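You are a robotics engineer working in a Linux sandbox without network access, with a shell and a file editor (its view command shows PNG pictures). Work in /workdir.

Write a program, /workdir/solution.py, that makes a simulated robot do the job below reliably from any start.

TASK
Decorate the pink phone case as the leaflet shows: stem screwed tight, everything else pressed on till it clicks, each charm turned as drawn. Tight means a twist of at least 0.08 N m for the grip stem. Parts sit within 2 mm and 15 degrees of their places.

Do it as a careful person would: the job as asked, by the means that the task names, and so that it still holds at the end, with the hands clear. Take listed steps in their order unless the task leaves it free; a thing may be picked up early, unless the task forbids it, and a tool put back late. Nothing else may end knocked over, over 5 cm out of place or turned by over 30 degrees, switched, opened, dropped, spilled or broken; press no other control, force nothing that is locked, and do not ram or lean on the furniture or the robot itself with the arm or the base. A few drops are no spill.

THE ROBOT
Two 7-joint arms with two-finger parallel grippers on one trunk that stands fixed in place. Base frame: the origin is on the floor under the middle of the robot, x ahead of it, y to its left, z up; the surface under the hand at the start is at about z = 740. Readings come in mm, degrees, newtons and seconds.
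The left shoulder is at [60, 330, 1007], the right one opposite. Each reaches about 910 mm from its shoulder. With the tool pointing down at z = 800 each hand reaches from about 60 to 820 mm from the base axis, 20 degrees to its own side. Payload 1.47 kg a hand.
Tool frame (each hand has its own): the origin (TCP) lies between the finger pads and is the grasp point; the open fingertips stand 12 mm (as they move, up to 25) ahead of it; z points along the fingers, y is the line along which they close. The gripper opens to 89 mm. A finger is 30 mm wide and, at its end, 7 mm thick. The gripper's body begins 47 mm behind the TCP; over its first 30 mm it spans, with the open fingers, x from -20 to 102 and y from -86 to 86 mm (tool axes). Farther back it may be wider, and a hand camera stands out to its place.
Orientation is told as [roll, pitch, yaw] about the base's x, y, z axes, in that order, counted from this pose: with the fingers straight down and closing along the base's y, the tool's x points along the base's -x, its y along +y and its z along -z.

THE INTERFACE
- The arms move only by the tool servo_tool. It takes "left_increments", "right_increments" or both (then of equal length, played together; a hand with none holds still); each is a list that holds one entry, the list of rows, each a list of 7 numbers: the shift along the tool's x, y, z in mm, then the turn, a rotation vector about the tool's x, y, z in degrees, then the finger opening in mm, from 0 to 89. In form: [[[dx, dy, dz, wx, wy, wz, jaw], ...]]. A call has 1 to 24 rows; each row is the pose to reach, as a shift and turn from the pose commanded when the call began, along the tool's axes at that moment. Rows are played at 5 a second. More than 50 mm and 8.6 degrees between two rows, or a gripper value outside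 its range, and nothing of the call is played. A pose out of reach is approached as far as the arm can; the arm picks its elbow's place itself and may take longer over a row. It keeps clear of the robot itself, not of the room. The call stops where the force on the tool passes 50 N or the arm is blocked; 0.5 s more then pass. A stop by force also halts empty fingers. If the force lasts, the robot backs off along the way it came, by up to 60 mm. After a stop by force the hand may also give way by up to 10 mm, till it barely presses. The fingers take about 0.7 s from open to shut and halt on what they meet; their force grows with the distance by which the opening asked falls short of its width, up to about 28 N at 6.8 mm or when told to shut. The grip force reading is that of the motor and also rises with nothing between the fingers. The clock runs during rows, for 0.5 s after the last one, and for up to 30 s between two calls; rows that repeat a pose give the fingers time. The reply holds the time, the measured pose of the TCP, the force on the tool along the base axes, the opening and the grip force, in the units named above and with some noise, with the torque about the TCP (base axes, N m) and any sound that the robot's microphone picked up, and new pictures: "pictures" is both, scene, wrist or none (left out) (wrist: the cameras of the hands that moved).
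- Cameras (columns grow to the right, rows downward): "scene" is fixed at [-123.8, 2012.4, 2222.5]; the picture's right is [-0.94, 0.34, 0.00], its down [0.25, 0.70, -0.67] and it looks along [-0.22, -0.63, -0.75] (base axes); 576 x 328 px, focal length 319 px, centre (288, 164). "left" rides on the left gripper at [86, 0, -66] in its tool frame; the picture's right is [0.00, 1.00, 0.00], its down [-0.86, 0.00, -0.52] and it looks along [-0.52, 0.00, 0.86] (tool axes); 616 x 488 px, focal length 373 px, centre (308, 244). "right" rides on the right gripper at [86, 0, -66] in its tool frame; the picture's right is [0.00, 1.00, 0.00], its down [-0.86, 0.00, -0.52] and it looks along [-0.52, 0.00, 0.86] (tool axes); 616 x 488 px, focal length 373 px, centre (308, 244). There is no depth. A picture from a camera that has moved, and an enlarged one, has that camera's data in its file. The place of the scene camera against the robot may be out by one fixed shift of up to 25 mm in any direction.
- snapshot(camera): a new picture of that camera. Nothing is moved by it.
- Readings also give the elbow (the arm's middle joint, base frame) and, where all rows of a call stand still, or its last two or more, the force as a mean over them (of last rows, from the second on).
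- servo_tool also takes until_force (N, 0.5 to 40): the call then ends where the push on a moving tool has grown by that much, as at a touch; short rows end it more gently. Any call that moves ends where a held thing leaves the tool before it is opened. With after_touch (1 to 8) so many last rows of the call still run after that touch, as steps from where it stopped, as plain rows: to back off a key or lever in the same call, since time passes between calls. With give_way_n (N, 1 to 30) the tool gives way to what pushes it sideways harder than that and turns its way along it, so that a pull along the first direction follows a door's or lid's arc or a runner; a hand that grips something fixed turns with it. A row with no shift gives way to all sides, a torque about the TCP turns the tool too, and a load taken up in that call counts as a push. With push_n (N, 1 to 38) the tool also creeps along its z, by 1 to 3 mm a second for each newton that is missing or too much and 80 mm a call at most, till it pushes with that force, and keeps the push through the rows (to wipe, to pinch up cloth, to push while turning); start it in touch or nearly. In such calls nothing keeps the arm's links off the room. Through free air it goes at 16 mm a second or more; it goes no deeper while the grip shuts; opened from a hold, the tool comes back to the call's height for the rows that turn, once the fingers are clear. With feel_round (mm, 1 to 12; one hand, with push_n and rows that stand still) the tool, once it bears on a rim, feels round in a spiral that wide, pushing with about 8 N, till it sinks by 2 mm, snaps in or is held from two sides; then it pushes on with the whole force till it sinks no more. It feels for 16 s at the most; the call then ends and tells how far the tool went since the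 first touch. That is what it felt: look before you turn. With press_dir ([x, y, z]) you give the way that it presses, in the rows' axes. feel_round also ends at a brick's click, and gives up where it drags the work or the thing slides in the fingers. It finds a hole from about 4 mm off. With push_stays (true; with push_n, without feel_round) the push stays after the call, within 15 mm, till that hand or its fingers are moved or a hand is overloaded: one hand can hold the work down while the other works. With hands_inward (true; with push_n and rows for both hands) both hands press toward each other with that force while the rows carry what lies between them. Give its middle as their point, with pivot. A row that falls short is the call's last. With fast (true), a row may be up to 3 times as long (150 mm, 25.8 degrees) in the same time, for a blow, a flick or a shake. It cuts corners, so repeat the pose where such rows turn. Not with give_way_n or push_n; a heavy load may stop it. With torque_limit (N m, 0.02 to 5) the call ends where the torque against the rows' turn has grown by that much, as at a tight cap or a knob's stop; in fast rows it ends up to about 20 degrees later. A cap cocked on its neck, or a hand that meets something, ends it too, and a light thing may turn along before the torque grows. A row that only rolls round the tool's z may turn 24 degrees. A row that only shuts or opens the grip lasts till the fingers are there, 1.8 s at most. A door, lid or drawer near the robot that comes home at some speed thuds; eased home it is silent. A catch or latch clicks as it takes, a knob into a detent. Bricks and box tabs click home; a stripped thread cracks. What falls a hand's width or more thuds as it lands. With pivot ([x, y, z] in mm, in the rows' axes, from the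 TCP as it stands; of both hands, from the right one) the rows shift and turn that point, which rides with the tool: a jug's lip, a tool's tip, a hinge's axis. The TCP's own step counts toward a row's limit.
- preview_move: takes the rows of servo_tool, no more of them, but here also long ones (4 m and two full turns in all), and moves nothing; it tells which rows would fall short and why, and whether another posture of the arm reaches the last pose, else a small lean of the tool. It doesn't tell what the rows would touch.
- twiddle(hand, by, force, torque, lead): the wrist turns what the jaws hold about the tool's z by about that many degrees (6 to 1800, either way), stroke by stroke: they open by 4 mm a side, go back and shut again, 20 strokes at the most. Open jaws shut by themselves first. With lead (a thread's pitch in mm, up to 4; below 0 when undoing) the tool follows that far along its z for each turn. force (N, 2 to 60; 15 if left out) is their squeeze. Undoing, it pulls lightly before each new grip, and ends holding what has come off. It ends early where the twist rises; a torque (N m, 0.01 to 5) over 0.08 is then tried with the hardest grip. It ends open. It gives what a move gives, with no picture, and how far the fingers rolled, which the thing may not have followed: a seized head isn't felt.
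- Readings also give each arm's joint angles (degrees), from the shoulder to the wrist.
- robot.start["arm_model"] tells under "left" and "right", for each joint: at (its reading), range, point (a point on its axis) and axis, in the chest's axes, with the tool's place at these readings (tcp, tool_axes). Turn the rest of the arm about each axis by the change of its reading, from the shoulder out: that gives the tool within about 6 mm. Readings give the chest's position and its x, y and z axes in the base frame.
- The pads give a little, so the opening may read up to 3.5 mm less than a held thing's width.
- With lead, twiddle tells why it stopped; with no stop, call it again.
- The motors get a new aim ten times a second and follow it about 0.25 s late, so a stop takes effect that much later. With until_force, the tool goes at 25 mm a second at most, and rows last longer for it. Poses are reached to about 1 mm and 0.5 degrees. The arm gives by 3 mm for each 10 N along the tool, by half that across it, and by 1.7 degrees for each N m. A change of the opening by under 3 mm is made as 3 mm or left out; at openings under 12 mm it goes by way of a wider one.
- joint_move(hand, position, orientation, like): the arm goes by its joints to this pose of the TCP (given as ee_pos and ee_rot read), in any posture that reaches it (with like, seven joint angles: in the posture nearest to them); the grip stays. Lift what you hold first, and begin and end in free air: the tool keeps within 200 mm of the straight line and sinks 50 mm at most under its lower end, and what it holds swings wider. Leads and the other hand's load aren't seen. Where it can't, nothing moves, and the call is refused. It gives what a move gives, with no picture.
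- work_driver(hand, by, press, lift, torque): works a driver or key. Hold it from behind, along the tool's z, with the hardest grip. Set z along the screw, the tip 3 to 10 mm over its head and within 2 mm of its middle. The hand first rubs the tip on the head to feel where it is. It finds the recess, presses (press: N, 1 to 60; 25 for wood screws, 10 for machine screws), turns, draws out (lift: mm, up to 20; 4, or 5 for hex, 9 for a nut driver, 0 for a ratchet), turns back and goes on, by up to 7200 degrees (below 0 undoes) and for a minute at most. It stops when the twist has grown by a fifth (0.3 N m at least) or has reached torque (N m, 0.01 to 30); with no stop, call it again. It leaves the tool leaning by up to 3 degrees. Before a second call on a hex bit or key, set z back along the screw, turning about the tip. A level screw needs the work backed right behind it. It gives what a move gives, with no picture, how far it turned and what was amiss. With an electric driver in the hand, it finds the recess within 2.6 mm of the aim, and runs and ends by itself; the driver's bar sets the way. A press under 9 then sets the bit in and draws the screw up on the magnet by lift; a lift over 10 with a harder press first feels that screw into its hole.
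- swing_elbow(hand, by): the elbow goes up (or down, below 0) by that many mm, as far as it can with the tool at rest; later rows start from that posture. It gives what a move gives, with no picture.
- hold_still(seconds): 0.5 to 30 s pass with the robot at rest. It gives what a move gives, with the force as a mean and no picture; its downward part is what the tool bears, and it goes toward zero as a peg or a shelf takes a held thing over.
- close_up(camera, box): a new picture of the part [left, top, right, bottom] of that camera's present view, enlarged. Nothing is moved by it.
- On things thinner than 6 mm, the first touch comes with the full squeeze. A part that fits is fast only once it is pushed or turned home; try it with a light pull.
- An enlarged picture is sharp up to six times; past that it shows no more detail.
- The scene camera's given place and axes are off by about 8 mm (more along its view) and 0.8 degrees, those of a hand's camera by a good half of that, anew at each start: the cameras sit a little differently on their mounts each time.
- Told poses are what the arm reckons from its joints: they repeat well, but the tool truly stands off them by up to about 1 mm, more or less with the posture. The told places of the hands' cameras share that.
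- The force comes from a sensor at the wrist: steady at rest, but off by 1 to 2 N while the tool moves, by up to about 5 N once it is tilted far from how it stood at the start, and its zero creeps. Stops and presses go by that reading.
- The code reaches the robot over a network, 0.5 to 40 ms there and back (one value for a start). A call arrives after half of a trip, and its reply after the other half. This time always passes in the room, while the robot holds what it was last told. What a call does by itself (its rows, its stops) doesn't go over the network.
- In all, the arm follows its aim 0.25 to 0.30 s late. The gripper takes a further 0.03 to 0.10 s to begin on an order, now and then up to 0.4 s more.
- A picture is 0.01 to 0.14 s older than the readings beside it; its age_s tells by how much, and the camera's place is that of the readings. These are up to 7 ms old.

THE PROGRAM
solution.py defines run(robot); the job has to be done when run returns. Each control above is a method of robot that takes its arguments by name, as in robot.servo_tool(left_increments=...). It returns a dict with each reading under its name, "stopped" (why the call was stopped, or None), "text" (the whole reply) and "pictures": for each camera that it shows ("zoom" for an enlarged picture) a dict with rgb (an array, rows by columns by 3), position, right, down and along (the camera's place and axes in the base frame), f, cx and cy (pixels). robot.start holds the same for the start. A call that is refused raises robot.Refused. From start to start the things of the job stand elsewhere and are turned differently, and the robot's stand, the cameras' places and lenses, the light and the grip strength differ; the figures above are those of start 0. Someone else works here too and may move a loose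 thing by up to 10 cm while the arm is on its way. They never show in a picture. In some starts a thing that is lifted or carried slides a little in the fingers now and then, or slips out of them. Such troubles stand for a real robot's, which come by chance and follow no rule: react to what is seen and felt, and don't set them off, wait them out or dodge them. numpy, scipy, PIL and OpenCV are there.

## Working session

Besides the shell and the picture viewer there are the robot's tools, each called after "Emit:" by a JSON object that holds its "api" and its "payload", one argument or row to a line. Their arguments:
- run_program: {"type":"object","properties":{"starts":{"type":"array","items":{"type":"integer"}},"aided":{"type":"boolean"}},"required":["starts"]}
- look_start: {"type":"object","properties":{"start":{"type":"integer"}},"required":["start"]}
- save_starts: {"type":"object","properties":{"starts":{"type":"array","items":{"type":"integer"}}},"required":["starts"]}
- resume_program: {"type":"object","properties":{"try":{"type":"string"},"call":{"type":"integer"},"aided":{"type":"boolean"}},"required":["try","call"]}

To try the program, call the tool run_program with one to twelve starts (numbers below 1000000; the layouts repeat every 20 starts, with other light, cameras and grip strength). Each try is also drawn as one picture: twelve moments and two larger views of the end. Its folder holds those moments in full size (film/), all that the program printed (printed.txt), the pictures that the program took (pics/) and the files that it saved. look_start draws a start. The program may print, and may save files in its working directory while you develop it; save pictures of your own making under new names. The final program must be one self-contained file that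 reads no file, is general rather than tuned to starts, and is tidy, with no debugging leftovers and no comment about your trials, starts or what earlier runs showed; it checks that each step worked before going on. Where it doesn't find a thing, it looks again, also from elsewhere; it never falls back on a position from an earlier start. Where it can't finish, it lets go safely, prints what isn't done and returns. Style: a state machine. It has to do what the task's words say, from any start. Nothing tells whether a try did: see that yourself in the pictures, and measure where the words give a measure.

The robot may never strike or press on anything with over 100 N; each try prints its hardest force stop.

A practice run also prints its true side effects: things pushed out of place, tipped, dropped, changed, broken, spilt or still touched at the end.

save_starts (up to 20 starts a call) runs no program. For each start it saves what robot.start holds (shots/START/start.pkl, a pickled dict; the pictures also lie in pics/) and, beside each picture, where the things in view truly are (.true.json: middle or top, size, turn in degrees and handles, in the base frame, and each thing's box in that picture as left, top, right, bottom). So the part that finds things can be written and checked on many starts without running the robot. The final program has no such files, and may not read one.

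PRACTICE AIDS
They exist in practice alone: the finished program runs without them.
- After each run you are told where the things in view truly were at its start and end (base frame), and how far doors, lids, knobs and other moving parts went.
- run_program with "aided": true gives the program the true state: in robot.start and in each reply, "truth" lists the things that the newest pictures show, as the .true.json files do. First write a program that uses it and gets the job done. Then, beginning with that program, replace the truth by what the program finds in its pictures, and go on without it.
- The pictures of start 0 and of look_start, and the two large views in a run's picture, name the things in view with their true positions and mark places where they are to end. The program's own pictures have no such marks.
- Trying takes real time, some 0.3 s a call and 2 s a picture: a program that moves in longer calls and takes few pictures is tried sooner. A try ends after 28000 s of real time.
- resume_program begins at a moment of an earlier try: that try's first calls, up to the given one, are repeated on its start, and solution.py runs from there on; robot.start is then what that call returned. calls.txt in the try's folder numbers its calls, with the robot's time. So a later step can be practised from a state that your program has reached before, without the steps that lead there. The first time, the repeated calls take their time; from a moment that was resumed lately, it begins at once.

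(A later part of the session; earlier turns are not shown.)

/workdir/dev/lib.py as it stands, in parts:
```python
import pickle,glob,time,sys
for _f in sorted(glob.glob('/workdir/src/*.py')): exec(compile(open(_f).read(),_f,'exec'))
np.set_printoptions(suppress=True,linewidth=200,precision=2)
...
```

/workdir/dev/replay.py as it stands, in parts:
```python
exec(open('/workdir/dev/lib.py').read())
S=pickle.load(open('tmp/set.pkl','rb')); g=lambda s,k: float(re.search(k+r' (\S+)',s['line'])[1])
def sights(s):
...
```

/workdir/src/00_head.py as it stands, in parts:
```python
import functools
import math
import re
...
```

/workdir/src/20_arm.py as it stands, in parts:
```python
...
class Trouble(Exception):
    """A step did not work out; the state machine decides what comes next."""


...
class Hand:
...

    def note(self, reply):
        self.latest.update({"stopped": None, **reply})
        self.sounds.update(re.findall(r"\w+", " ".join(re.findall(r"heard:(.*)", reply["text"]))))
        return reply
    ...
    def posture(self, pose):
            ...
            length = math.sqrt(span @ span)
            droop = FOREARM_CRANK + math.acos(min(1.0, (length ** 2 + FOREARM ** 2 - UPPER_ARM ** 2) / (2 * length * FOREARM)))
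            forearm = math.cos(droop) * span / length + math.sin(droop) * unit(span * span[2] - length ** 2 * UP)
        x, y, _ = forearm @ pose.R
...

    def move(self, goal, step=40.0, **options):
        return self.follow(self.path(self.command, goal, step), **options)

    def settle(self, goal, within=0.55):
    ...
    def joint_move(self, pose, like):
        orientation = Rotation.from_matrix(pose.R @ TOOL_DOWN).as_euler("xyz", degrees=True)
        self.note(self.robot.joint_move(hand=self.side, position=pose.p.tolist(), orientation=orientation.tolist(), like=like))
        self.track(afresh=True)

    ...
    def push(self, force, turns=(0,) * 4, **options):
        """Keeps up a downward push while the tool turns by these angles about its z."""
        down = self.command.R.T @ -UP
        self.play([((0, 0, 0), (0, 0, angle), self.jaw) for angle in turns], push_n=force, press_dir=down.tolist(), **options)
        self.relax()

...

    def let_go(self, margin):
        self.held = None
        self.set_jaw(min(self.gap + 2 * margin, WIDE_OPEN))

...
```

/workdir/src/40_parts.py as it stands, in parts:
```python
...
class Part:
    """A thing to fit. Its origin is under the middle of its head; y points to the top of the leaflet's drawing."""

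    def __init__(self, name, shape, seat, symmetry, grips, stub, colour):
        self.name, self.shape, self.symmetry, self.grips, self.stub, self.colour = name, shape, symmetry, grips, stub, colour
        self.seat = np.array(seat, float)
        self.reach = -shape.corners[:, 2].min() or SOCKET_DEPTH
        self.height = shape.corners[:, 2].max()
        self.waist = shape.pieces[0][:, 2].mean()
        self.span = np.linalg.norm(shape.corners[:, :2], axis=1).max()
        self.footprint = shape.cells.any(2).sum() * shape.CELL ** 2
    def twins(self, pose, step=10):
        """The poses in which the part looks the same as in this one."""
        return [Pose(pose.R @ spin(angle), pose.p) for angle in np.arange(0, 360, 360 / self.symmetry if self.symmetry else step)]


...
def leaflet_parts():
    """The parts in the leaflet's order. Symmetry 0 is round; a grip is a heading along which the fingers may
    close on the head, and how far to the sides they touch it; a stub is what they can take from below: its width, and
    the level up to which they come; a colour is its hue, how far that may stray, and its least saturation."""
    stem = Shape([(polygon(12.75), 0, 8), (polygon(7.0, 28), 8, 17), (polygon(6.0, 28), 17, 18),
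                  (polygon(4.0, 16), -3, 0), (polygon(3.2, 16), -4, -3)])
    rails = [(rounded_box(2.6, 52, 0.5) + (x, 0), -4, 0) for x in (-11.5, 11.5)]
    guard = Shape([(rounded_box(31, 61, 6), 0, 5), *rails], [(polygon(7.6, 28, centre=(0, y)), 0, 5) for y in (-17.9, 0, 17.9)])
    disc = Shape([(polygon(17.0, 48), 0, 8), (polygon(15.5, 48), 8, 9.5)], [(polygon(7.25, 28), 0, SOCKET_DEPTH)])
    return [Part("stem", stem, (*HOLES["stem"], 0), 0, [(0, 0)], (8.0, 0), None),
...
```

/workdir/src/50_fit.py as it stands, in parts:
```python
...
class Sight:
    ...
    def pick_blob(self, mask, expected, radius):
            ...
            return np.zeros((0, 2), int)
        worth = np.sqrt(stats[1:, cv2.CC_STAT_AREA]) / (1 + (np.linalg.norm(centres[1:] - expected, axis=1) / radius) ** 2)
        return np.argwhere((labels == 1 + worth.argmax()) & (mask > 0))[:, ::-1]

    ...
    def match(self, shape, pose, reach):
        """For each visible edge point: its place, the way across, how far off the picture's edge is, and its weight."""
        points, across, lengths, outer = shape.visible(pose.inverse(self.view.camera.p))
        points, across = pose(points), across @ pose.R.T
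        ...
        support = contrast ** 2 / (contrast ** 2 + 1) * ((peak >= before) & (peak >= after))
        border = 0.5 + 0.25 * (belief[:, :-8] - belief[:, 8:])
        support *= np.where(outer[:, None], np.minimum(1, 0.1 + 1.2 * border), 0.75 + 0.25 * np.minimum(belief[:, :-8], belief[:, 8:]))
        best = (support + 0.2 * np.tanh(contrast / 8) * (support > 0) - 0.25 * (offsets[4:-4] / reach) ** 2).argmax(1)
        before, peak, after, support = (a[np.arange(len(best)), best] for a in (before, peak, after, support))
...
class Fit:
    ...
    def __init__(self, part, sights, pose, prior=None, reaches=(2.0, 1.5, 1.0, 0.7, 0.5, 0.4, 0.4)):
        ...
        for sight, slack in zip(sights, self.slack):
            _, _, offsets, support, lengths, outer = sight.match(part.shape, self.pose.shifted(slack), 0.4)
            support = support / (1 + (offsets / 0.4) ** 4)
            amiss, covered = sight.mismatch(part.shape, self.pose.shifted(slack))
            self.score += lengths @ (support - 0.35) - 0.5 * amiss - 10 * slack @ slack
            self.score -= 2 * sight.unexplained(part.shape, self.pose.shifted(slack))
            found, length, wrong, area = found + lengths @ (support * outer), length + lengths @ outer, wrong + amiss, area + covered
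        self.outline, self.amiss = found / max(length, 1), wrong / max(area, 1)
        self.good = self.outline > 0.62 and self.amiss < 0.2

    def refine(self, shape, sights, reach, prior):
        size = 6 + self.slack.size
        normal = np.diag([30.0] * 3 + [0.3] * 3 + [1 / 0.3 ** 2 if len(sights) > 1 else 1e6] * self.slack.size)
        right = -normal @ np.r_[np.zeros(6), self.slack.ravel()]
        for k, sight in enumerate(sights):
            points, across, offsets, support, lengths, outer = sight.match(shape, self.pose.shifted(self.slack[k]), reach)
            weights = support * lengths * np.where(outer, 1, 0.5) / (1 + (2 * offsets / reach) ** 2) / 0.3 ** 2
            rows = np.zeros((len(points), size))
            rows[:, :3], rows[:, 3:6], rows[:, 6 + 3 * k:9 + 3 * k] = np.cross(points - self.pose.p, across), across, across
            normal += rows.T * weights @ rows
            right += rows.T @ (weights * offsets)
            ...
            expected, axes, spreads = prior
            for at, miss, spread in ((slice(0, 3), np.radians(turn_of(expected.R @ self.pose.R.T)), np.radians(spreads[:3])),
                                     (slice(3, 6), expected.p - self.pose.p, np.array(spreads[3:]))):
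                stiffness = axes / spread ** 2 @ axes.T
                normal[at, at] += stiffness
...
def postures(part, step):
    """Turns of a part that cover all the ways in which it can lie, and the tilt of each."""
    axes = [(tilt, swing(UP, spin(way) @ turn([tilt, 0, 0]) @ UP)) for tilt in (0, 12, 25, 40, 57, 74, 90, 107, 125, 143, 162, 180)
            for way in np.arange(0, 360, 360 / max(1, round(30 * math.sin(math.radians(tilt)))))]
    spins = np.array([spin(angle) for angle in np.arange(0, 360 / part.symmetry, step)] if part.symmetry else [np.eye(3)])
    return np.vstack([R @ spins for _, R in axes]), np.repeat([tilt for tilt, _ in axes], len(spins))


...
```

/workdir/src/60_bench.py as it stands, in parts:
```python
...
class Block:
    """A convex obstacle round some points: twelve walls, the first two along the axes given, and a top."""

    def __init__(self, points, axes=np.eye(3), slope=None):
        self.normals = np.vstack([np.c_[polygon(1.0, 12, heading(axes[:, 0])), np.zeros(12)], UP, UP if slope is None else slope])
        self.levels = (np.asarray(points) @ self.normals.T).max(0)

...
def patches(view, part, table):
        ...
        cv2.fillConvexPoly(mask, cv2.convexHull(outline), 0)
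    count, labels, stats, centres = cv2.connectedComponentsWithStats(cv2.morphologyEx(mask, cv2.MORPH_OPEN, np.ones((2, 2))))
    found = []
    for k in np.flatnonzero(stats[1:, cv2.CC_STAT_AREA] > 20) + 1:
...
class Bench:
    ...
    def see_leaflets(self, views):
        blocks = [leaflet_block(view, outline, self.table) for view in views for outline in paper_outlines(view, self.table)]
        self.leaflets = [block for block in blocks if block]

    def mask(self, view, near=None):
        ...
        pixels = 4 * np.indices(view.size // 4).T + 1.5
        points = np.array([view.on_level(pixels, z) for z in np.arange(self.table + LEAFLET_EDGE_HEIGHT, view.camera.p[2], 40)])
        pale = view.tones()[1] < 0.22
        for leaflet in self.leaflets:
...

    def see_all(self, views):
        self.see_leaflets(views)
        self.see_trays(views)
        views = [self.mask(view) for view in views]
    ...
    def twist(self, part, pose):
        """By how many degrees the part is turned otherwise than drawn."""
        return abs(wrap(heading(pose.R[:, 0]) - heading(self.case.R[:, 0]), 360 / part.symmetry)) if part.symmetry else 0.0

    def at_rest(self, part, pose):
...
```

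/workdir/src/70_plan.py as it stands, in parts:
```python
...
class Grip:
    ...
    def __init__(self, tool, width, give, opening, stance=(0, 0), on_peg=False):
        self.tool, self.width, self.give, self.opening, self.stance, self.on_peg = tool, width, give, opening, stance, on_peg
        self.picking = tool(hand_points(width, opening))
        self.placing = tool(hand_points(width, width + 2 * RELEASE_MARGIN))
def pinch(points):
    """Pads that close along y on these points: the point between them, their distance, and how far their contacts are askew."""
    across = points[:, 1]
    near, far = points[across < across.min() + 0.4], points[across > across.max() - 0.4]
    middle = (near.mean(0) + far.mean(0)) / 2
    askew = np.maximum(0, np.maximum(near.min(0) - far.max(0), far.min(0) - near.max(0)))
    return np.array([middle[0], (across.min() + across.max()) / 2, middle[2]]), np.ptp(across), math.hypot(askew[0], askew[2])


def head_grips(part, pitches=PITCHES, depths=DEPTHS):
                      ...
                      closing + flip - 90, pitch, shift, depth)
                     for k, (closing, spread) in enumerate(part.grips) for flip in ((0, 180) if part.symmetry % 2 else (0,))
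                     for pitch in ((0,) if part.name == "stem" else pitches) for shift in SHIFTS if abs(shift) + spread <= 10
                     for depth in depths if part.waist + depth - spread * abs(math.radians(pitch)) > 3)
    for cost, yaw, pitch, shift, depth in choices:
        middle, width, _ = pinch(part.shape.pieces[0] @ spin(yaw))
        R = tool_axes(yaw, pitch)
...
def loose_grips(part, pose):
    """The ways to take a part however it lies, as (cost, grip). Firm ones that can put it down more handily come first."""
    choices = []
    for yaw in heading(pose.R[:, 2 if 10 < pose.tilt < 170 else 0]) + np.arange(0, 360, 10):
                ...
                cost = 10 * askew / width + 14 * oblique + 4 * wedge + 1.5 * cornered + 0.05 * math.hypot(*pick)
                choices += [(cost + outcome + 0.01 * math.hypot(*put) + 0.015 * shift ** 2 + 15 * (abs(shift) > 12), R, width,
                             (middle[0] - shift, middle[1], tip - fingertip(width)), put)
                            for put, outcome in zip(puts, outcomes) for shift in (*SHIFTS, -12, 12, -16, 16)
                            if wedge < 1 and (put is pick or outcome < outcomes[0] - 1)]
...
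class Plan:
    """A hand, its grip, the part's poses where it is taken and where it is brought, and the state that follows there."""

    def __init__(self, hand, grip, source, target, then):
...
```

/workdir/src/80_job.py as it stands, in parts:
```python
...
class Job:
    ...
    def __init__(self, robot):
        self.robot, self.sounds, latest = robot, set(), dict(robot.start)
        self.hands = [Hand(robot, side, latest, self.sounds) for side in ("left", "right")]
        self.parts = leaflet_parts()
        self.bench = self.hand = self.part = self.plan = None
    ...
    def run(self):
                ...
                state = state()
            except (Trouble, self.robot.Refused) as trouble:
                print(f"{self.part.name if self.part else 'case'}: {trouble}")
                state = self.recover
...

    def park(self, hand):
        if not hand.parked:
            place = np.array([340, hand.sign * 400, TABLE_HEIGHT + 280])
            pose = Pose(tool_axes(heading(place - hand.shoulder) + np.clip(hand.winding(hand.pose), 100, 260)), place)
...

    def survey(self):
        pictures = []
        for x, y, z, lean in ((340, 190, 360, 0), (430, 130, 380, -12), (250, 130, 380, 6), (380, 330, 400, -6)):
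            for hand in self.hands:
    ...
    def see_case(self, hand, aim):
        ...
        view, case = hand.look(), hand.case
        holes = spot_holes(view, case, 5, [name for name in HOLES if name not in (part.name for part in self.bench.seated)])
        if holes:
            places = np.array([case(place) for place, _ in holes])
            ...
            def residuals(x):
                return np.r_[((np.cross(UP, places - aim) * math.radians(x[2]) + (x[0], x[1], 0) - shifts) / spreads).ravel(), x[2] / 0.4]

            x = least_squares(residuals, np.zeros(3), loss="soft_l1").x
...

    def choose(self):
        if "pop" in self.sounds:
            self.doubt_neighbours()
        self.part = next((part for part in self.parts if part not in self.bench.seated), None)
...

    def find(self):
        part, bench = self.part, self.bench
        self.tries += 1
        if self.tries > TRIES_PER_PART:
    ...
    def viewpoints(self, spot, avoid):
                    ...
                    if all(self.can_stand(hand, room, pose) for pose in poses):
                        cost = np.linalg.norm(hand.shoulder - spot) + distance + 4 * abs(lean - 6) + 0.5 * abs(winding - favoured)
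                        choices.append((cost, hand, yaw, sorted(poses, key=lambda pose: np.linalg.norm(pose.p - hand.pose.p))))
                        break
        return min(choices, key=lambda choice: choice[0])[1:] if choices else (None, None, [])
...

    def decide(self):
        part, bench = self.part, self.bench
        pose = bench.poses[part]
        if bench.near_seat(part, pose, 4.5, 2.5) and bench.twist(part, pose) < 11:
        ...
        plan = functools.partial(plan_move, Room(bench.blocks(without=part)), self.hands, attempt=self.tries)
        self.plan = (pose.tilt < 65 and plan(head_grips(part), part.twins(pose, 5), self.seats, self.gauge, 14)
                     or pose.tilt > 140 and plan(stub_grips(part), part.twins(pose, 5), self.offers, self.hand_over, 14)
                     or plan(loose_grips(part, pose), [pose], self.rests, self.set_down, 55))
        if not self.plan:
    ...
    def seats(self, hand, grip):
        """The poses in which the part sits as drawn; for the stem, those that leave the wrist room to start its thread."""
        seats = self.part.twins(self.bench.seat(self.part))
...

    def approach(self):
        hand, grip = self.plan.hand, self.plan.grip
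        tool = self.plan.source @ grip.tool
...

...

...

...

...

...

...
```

```bash
cd /workdir && cp -r src bak/src_050 && cat > tmp/tidy.py <<'EOF'
def edit(name, *pairs):
    p='/workdir/src/'+name+'.py'; s=open(p).read()
    for a,b in pairs:
        assert s.count(a)==1,(name,a,s.count(a))
        s=s.replace(a,b)
    open(p,'w').write(s)

edit('00_head',('import functools\n','''"""Decorates the pink phone case as the leaflet shows.

The hand cameras survey the table and are calibrated on the case's holes. Then each part, in the leaflet's order,
goes through the states of Job:

    find -> decide -> pick -> carry -> gauge -> insert -> screw or press_home -> release -> check -> accept

A part that lies badly is first turned over (hand_over) or righted on the table (set_down). One that sits in its
seat without having clicked is pressed again (reseat, tamp). A step that does not work out leads to recover.
Lengths are in mm, angles in degrees, forces in newtons.
"""

import functools
'''))

edit('20_arm',
('''            droop = FOREARM_CRANK + math.acos(min(1.0, (length ** 2 + FOREARM ** 2 - UPPER_ARM ** 2) / (2 * length * FOREARM)))
''','''            cosine = (length ** 2 + FOREARM ** 2 - UPPER_ARM ** 2) / (2 * length * FOREARM)
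            droop = FOREARM_CRANK + math.acos(min(1.0, cosine))
'''),
('''        orientation = Rotation.from_matrix(pose.R @ TOOL_DOWN).as_euler("xyz", degrees=True)
        self.note(self.robot.joint_move(hand=self.side, position=pose.p.tolist(), orientation=orientation.tolist(), like=like))
''','''        angles = Rotation.from_matrix(pose.R @ TOOL_DOWN).as_euler("xyz", degrees=True).tolist()
        self.note(self.robot.joint_move(hand=self.side, position=pose.p.tolist(), orientation=angles, like=like))
'''),
('''        down = self.command.R.T @ -UP
        self.play([((0, 0, 0), (0, 0, angle), self.jaw) for angle in turns], push_n=force, press_dir=down.tolist(), **options)
''','''        rows = [((0, 0, 0), (0, 0, angle), self.jaw) for angle in turns]
        self.play(rows, push_n=force, press_dir=(self.command.R.T @ -UP).tolist(), **options)
'''),
('''    """A step did not work out; the state machine decides what comes next."""
''','''    """A step did not work out; the state machine decides what comes next."""
'''),
('''    def note(self, reply):
''','''    def note(self, reply):
        """Takes down a reply's readings and sounds."""
'''),
('''    def move(self, goal, step=40.0, **options):
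''','''    def move(self, goal, step=40.0, **options):
        """Goes straight to the goal, by so many mm a row. Returns why it was stopped, or None."""
'''),
('''    def let_go(self, margin):
''','''    def let_go(self, margin):
        """Opens each finger by the margin."""
'''),
)

edit('40_parts',
('''        self.name, self.shape, self.symmetry, self.grips, self.stub, self.colour = name, shape, symmetry, grips, stub, colour
        self.seat = np.array(seat, float)
''','''        self.name, self.shape, self.seat = name, shape, np.array(seat, float)
        self.symmetry, self.grips, self.stub, self.colour = symmetry, grips, stub, colour
'''),
('''        return [Pose(pose.R @ spin(angle), pose.p) for angle in np.arange(0, 360, 360 / self.symmetry if self.symmetry else step)]
''','''        angles = np.arange(0, 360, 360 / self.symmetry if self.symmetry else step)
        return [Pose(pose.R @ spin(angle), pose.p) for angle in angles]
'''),
('''    guard = Shape([(rounded_box(31, 61, 6), 0, 5), *rails], [(polygon(7.6, 28, centre=(0, y)), 0, 5) for y in (-17.9, 0, 17.9)])
''','''    lenses = [(polygon(7.6, 28, centre=(0, y)), 0, 5) for y in (-17.9, 0, 17.9)]
    guard = Shape([(rounded_box(31, 61, 6), 0, 5), *rails], lenses)
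'''),
('''    """A thing to fit. Its origin is under the middle of its head; y points to the top of the leaflet's drawing."""
''','''    """A thing to fit. Its origin is under the middle of its head; y points to the top of the leaflet's drawing.

    seat: where its origin belongs on the case
    symmetry: how often it looks the same in a full turn, 0 if it is round
    grips: for each way to close on its head, the heading and how far to the sides the fingers touch it
    stub: what the fingers can take from below: its width, and the level up to which they come
    colour: its hue, how far that may stray, and its least saturation; None for white
    """
'''),
('''    """The parts in the leaflet's order. Symmetry 0 is round; a grip is a heading along which the fingers may
    close on the head, and how far to the sides they touch it; a stub is what they can take from below: its width, and
    the level up to which they come; a colour is its hue, how far that may stray, and its least saturation."""
''','''    """The parts that the leaflet shows, in its order."""
'''),
)

edit('50_fit',
('''        worth = np.sqrt(stats[1:, cv2.CC_STAT_AREA]) / (1 + (np.linalg.norm(centres[1:] - expected, axis=1) / radius) ** 2)
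''','''        distances = np.linalg.norm(centres[1:] - expected, axis=1)
        worth = np.sqrt(stats[1:, cv2.CC_STAT_AREA]) / (1 + (distances / radius) ** 2)
'''),
('''        border = 0.5 + 0.25 * (belief[:, :-8] - belief[:, 8:])
        support *= np.where(outer[:, None], np.minimum(1, 0.1 + 1.2 * border), 0.75 + 0.25 * np.minimum(belief[:, :-8], belief[:, 8:]))
''','''        within, beyond = belief[:, :-8], belief[:, 8:]
        border = np.minimum(1, 0.7 + 0.3 * (within - beyond))
        support *= np.where(outer[:, None], border, 0.75 + 0.25 * np.minimum(within, beyond))
'''),
('''        """For each visible edge point: its place, the way across, how far off the picture's edge is, and its weight."""
''','''        """For each visible edge point: its place, the way across, how far off the picture's edge is, how clear that
        is, its length, and whether it is an outer edge."""
'''),
('''            _, _, offsets, support, lengths, outer = sight.match(part.shape, self.pose.shifted(slack), 0.4)
            support = support / (1 + (offsets / 0.4) ** 4)
            amiss, covered = sight.mismatch(part.shape, self.pose.shifted(slack))
            self.score += lengths @ (support - 0.35) - 0.5 * amiss - 10 * slack @ slack
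            self.score -= 2 * sight.unexplained(part.shape, self.pose.shifted(slack))
            found, length, wrong, area = found + lengths @ (support * outer), length + lengths @ outer, wrong + amiss, area + covered
''','''            seen = self.pose.shifted(slack)
            _, _, offsets, support, lengths, outer = sight.match(part.shape, seen, 0.4)
            support = support / (1 + (offsets / 0.4) ** 4)
            amiss, covered = sight.mismatch(part.shape, seen)
            self.score += lengths @ (support - 0.35) - 0.5 * amiss - 10 * slack @ slack
            self.score -= 2 * sight.unexplained(part.shape, seen)
            found, length = found + lengths @ (support * outer), length + lengths @ outer
            wrong, area = wrong + amiss, area + covered
'''),
('''    def refine(self, shape, sights, reach, prior):
''','''    def refine(self, shape, sights, reach, prior):
        """One least-squares step toward the edges within reach; each sight may be off by a small shift, its slack."""
'''),
('''            points, across, offsets, support, lengths, outer = sight.match(shape, self.pose.shifted(self.slack[k]), reach)
''','''            seen = self.pose.shifted(self.slack[k])
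            points, across, offsets, support, lengths, outer = sight.match(shape, seen, reach)
'''),
('''            rows[:, :3], rows[:, 3:6], rows[:, 6 + 3 * k:9 + 3 * k] = np.cross(points - self.pose.p, across), across, across
''','''            rows[:, :3] = np.cross(points - self.pose.p, across)
            rows[:, 3:6] = rows[:, 6 + 3 * k:9 + 3 * k] = across
'''),
('''            for at, miss, spread in ((slice(0, 3), np.radians(turn_of(expected.R @ self.pose.R.T)), np.radians(spreads[:3])),
                                     (slice(3, 6), expected.p - self.pose.p, np.array(spreads[3:]))):
''','''            turned, shifted = np.radians(turn_of(expected.R @ self.pose.R.T)), expected.p - self.pose.p
            for at, miss, spread in ((slice(0, 3), turned, np.radians(spreads[:3])),
                                     (slice(3, 6), shifted, np.array(spreads[3:]))):
'''),
('''    axes = [(tilt, swing(UP, spin(way) @ turn([tilt, 0, 0]) @ UP)) for tilt in (0, 12, 25, 40, 57, 74, 90, 107, 125, 143, 162, 180)
            for way in np.arange(0, 360, 360 / max(1, round(30 * math.sin(math.radians(tilt)))))]
    spins = np.array([spin(angle) for angle in np.arange(0, 360 / part.symmetry, step)] if part.symmetry else [np.eye(3)])
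''','''    axes = [(tilt, swing(UP, spin(way) @ turn([tilt, 0, 0]) @ UP))
            for tilt in (0, 12, 25, 40, 57, 74, 90, 107, 125, 143, 162, 180)
            for way in np.arange(0, 360, 360 / max(1, round(30 * math.sin(math.radians(tilt)))))]
    spins = np.array([spin(angle) for angle in (np.arange(0, 360 / part.symmetry, step) if part.symmetry else [0])])
'''),
)

edit('60_bench',
('''        self.normals = np.vstack([np.c_[polygon(1.0, 12, heading(axes[:, 0])), np.zeros(12)], UP, UP if slope is None else slope])
''','''        walls = np.c_[polygon(1.0, 12, heading(axes[:, 0])), np.zeros(12)]
        self.normals = np.vstack([walls, UP, slope])
'''),
('axes=np.eye(3), slope=None)','axes=np.eye(3), slope=UP)'),
('''twelve walls, the first two along the axes given, and a top."""''','''twelve walls, the first facing along the axes' x, a top and a slope."""'''),
('''    count, labels, stats, centres = cv2.connectedComponentsWithStats(cv2.morphologyEx(mask, cv2.MORPH_OPEN, np.ones((2, 2))))
''','''    mask = cv2.morphologyEx(mask, cv2.MORPH_OPEN, np.ones((2, 2)))
    _, labels, stats, centres = cv2.connectedComponentsWithStats(mask)
'''),
('''        blocks = [leaflet_block(view, outline, self.table) for view in views for outline in paper_outlines(view, self.table)]
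''','''        blocks = [leaflet_block(view, outline, self.table)
                  for view in views for outline in paper_outlines(view, self.table)]
'''),
('''        points = np.array([view.on_level(pixels, z) for z in np.arange(self.table + LEAFLET_EDGE_HEIGHT, view.camera.p[2], 40)])
''','''        levels = np.arange(self.table + LEAFLET_EDGE_HEIGHT, view.camera.p[2], 40)
        points = np.array([view.on_level(pixels, z) for z in levels])
'''),
('''        return abs(wrap(heading(pose.R[:, 0]) - heading(self.case.R[:, 0]), 360 / part.symmetry)) if part.symmetry else 0.0
''','''        angle = heading(pose.R[:, 0]) - heading(self.case.R[:, 0])
        return abs(wrap(angle, 360 / part.symmetry)) if part.symmetry else 0.0
'''),
('''    def see_all(self, views):
''','''    def see_all(self, views):
        """Takes down the obstacles, where each part may lie, and the spare white charms in the trays."""
'''),
)

edit('70_plan',
('''        self.tool, self.width, self.give, self.opening, self.stance, self.on_peg = tool, width, give, opening, stance, on_peg
''','''        self.tool, self.width, self.give = tool, width, give
        self.opening, self.stance, self.on_peg = opening, stance, on_peg
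'''),
('''    """Pads that close along y on these points: the point between them, their distance, and how far their contacts are askew."""
''','''    """For pads that close along y on these points: their middle, their distance, and how far they touch askew."""
'''),
('''    middle = (near.mean(0) + far.mean(0)) / 2
''','''    middle = (near.mean(0) + far.mean(0)) / 2
    middle[1] = (across.min() + across.max()) / 2
'''),
('''    return np.array([middle[0], (across.min() + across.max()) / 2, middle[2]]), np.ptp(across), math.hypot(askew[0], askew[2])
''','''    return middle, np.ptp(across), math.hypot(askew[0], askew[2])
'''),
('''                     for k, (closing, spread) in enumerate(part.grips) for flip in ((0, 180) if part.symmetry % 2 else (0,))
                     for pitch in ((0,) if part.name == "stem" else pitches) for shift in SHIFTS if abs(shift) + spread <= 10
''','''                     for k, (closing, spread) in enumerate(part.grips)
                     for flip in ((0, 180) if part.symmetry % 2 else (0,))
                     for pitch in ((0,) if part.name == "stem" else pitches)
                     for shift in SHIFTS if abs(shift) + spread <= 10
'''),
('''    """The ways to take a part however it lies, as (cost, grip). Firm ones that can put it down more handily come first."""
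''','''    """The ways to take a part however it lies, as (cost, grip). Firm ones that put it down handily come first."""
'''),
('''                choices += [(cost + outcome + 0.01 * math.hypot(*put) + 0.015 * shift ** 2 + 15 * (abs(shift) > 12), R, width,
                             (middle[0] - shift, middle[1], tip - fingertip(width)), put)
''','''                choices += [(cost + outcome + 0.01 * math.hypot(*put) + 0.015 * shift ** 2 + 15 * (abs(shift) > 12),
                             R, width, (middle[0] - shift, middle[1], tip - fingertip(width)), put)
'''),
('''    """A hand, its grip, the part's poses where it is taken and where it is brought, and the state that follows there."""
''','''    """A hand, its grip, the part's poses where it is taken and where it is brought, and the state that follows."""
'''),
)

edit('80_job',
('''        self.robot, self.sounds, latest = robot, set(), dict(robot.start)
''','''        self.robot, self.sounds, latest = robot, set(), dict(robot.start)
        self.troubles = Trouble, robot.Refused, ValueError, IndexError, cv2.error
'''),
('''            except (Trouble, self.robot.Refused) as trouble:
                print(f"{self.part.name''','''            except self.troubles as trouble:
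                print(f"{self.part.name'''),
('''            except (Trouble, self.robot.Refused) as trouble:
                print(f"parking''','''            except self.troubles as trouble:
                print(f"parking'''),
('''        holes = spot_holes(view, case, 5, [name for name in HOLES if name not in (part.name for part in self.bench.seated)])
''','''        covered = [part.name for part in self.bench.seated]
        holes = spot_holes(view, case, 5, [name for name in HOLES if name not in covered])
'''),
('''                return np.r_[((np.cross(UP, places - aim) * math.radians(x[2]) + (x[0], x[1], 0) - shifts) / spreads).ravel(), x[2] / 0.4]
''','''                moved = np.cross(UP, places - aim) * math.radians(x[2]) + (x[0], x[1], 0)
                return np.r_[((moved - shifts) / spreads).ravel(), x[2] / 0.4]
'''),
('''                        cost = np.linalg.norm(hand.shoulder - spot) + distance + 4 * abs(lean - 6) + 0.5 * abs(winding - favoured)
                        choices.append((cost, hand, yaw, sorted(poses, key=lambda pose: np.linalg.norm(pose.p - hand.pose.p))))
''','''                        poses.sort(key=lambda pose: np.linalg.norm(pose.p - hand.pose.p))
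                        cost = np.linalg.norm(hand.shoulder - spot) + distance + 4 * abs(lean - 6)
                        choices.append((cost + 0.5 * abs(winding - favoured), hand, yaw, poses))
'''),
('''for the stem, those that leave the wrist room to start its thread."""''','''for the stem, those that leave the wrist room to turn."""'''),
('''        fit = max((Fit(part, [sight], seat.shifted((x, y, 0)), prior) for x, y in [(0, 0), *polygon(2.5, 4)]), key=lambda fit: fit.score)
''','''        fit = max((Fit(part, [sight], seat.shifted((x, y, 0)), prior) for x, y in [(0, 0), *polygon(2.5, 4)]),
                  key=lambda fit: fit.score)
'''),
('''    def park(self, hand):
''','''    def park(self, hand):
        """Brings the hand to rest, open, high up at its own side."""
'''),
('''    def survey(self):
''','''    def survey(self):
        """Looks over the table from above, finds the case, calibrates the cameras and maps the rest."""
'''),
('''    def choose(self):
''','''    def choose(self):
        """Goes on to the first part that is not yet seated."""
'''),
('''    def find(self):
''','''    def find(self):
        """Looks closely where the part should be; failing that, searches ever more widely."""
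'''),
('''    def decide(self):
''','''    def decide(self):
        """Plans to seat the part at once, or else to hand it over, or else to lay it down more handily."""
'''),
('''    def approach(self):
''','''    def approach(self):
        """Goes over the part, makes sure that it is still there, and takes hold of it."""
'''),
('''    def carry(self):
''','''    def carry(self):
        """Lifts the part and brings it over its target."""
'''),
('''    def put_aside(self):
''','''    def put_aside(self):
        """Gives up this hold: the part is to be laid on the table and taken anew."""
'''),
('''    def set_down(self):
''','''    def set_down(self):
        """Lays the part on the table."""
'''),
('''    def see_stem(self):
''','''    def see_stem(self):
        """Brings the case's pose up to date from the stem."""
'''),
('''    def insert(self):
''','''    def insert(self):
        """Lowers the part onto its seat."""
'''),
('''    def press_home(self):
''','''    def press_home(self):
        """Feels for the hole if need be, then presses ever harder till the part clicks."""
'''),
('''    def check(self):
''','''    def check(self):
        """Makes sure that the part is in its place, turned as drawn, and home."""
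'''),
('''    def finish(self):
''','''    def finish(self):
        """Puts down what is still held, clears the hands away and tells how far the job got."""
'''),
)
EOF
python tmp/tidy.py && ./build.sh && awk 'length>120{print FILENAME":"FNR":"length": "$0}' src/*.py
```

```text
1780 solution.py
```

```bash
cd /workdir && cat > tmp/eq.py <<'EOF'
import sys,glob,pickle
out=[]
for d in ('bak/src_050','src'):
    ns={}
    src=open('/workdir/dev/lib.py').read().replace('/workdir/src/','/workdir/'+d+'/')
    exec(src,ns); np=ns['np']
    S=pickle.load(open('tmp/set.pkl','rb'))[::25][:14]; r=[]
    for s in S:
        part=ns['PARTS'][s['part']]; ss=[]
        for f,R,p,mR,mp,G in s['views']:
            v=ns['load'](f,G); v.camera=v.tool@ns['Pose'](mR,mp); ss.append(ns['Sight'](v,part,s['p']))
        f=ns['locate'](part,ss); r.append((f.score,*f.pose.p) if f else (0,0,0,0))
    for part in ns['PARTS'].values():
        g=list(ns['head_grips'](part))[:30]; r.append((sum(c for c,_ in g),*sum(x.tool.p for _,x in g)))
    part=ns['PARTS']['heart']; import itertools
    g=list(itertools.islice(ns['loose_grips'](part,ns['Pose'](ns['turn']([90,0,0]),[500,0,750])),50)); r.append((sum(c for c,_ in g),*sum(x.tool.p for _,x in g)))
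    out.append(np.array(r))
print(len(out[0]),np.abs(out[0]-out[1]).max())
EOF
python tmp/eq.py
cat > dev/giveup.py <<'EOF'

# ---- dev: give up while a part is held, and a stray ValueError before that
_gauge=Job.gauge; _cnt=[0]
def gauge(self):
    if self.part.name!='guard': return _gauge(self)
    _cnt[0]+=1
    if _cnt[0]==1: raise ValueError('made-up')
    self.tries=TRIES_PER_PART+4
    raise Trouble('made-up')
gauge.__name__='gauge'; Job.gauge=gauge
EOF
./build.sh dev/trace.py dev/giveup.py
```

```text
25 0.20429440483940198
1859 solution.py
```

Emit:
{"api": "run_program", "payload": {
  "starts": [210],
  "aided": true
}}

```text
start 210: the program ran to its end; ended at 213 s after 108 calls; force stops 0; side effects: none; picture: runs/051_start210/film.png
truly, at the start (base frame, mm): star charm middle [538.0, 159.0, 758.0], turned -159.0 degrees; round charm middle [598.0, 170.0, 754.0], turned -90.0 degrees; triangle charm middle [575.0, -181.0, 754.0], turned -115.0 degrees; square charm middle [498.0, 170.0, 754.0], turned -60.0 degrees; heart charm middle [523.0, -180.0, 754.0], turned -50.0 degrees; diamond charm middle [598.0, -130.0, 754.0], turned -120.0 degrees; hexagon charm middle [573.0, 220.0, 754.0], turned -75.0 degrees; camera guard middle [411.0, 117.0, 744.0], turned -108.0 degrees; grip stem middle [498.0, -130.0, 759.0], turned -90.0 degrees; grip disc middle [360.0, 25.0, 745.0], turned 60.0 degrees; pentagon charm middle [549.0, -130.0, 754.0], turned -65.0 degrees; charm case middle [538.0, 20.0, 762.0], turned -90.0 degrees; oval charm middle [523.0, 220.0, 754.0], turned -65.0 degrees
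truly, at the end (base frame, mm): star charm middle [538.0, 159.0, 758.0], turned -159.0 degrees; triangle charm middle [575.0, -181.0, 754.0], turned -115.0 degrees; square charm middle [498.0, 170.0, 754.0], turned -60.0 degrees; heart charm middle [523.0, -180.0, 754.0], turned -50.0 degrees; diamond charm middle [598.0, -130.0, 754.0], turned -120.0 degrees; camera guard middle [585.0, 39.0, 771.0], turned -89.0 degrees; grip stem middle [534.0, 20.0, 776.0], turned 104.0 degrees; grip disc middle [360.0, 25.0, 745.0], turned 60.0 degrees; pentagon charm middle [549.0, -130.0, 754.0], turned -65.0 degrees; pocket power bank middle [673.0, 545.0, 771.0], turned -90.0 degrees
guard: made-up
guard: made-up
Not done: guard, round, star, heart, square, triangle, hexagon, diamond, disc
```

```bash
cd /workdir && echo "print(np.abs(out[0]-out[1]).max(0), np.abs(out[0]-out[1]).max(1).round(3))" >> tmp/eq.py && python tmp/eq.py && ./build.sh dev/trace.py
```

```text
25 0.20429440483940198
[0.2 0.  0.  0. ] [0.  0.  0.  0.  0.  0.  0.  0.  0.2 0.  0.  0.  0.  0.  0.  0.  0.  0.  0.  0.  0.  0.  0.  0.  0. ]
1849 solution.py
```

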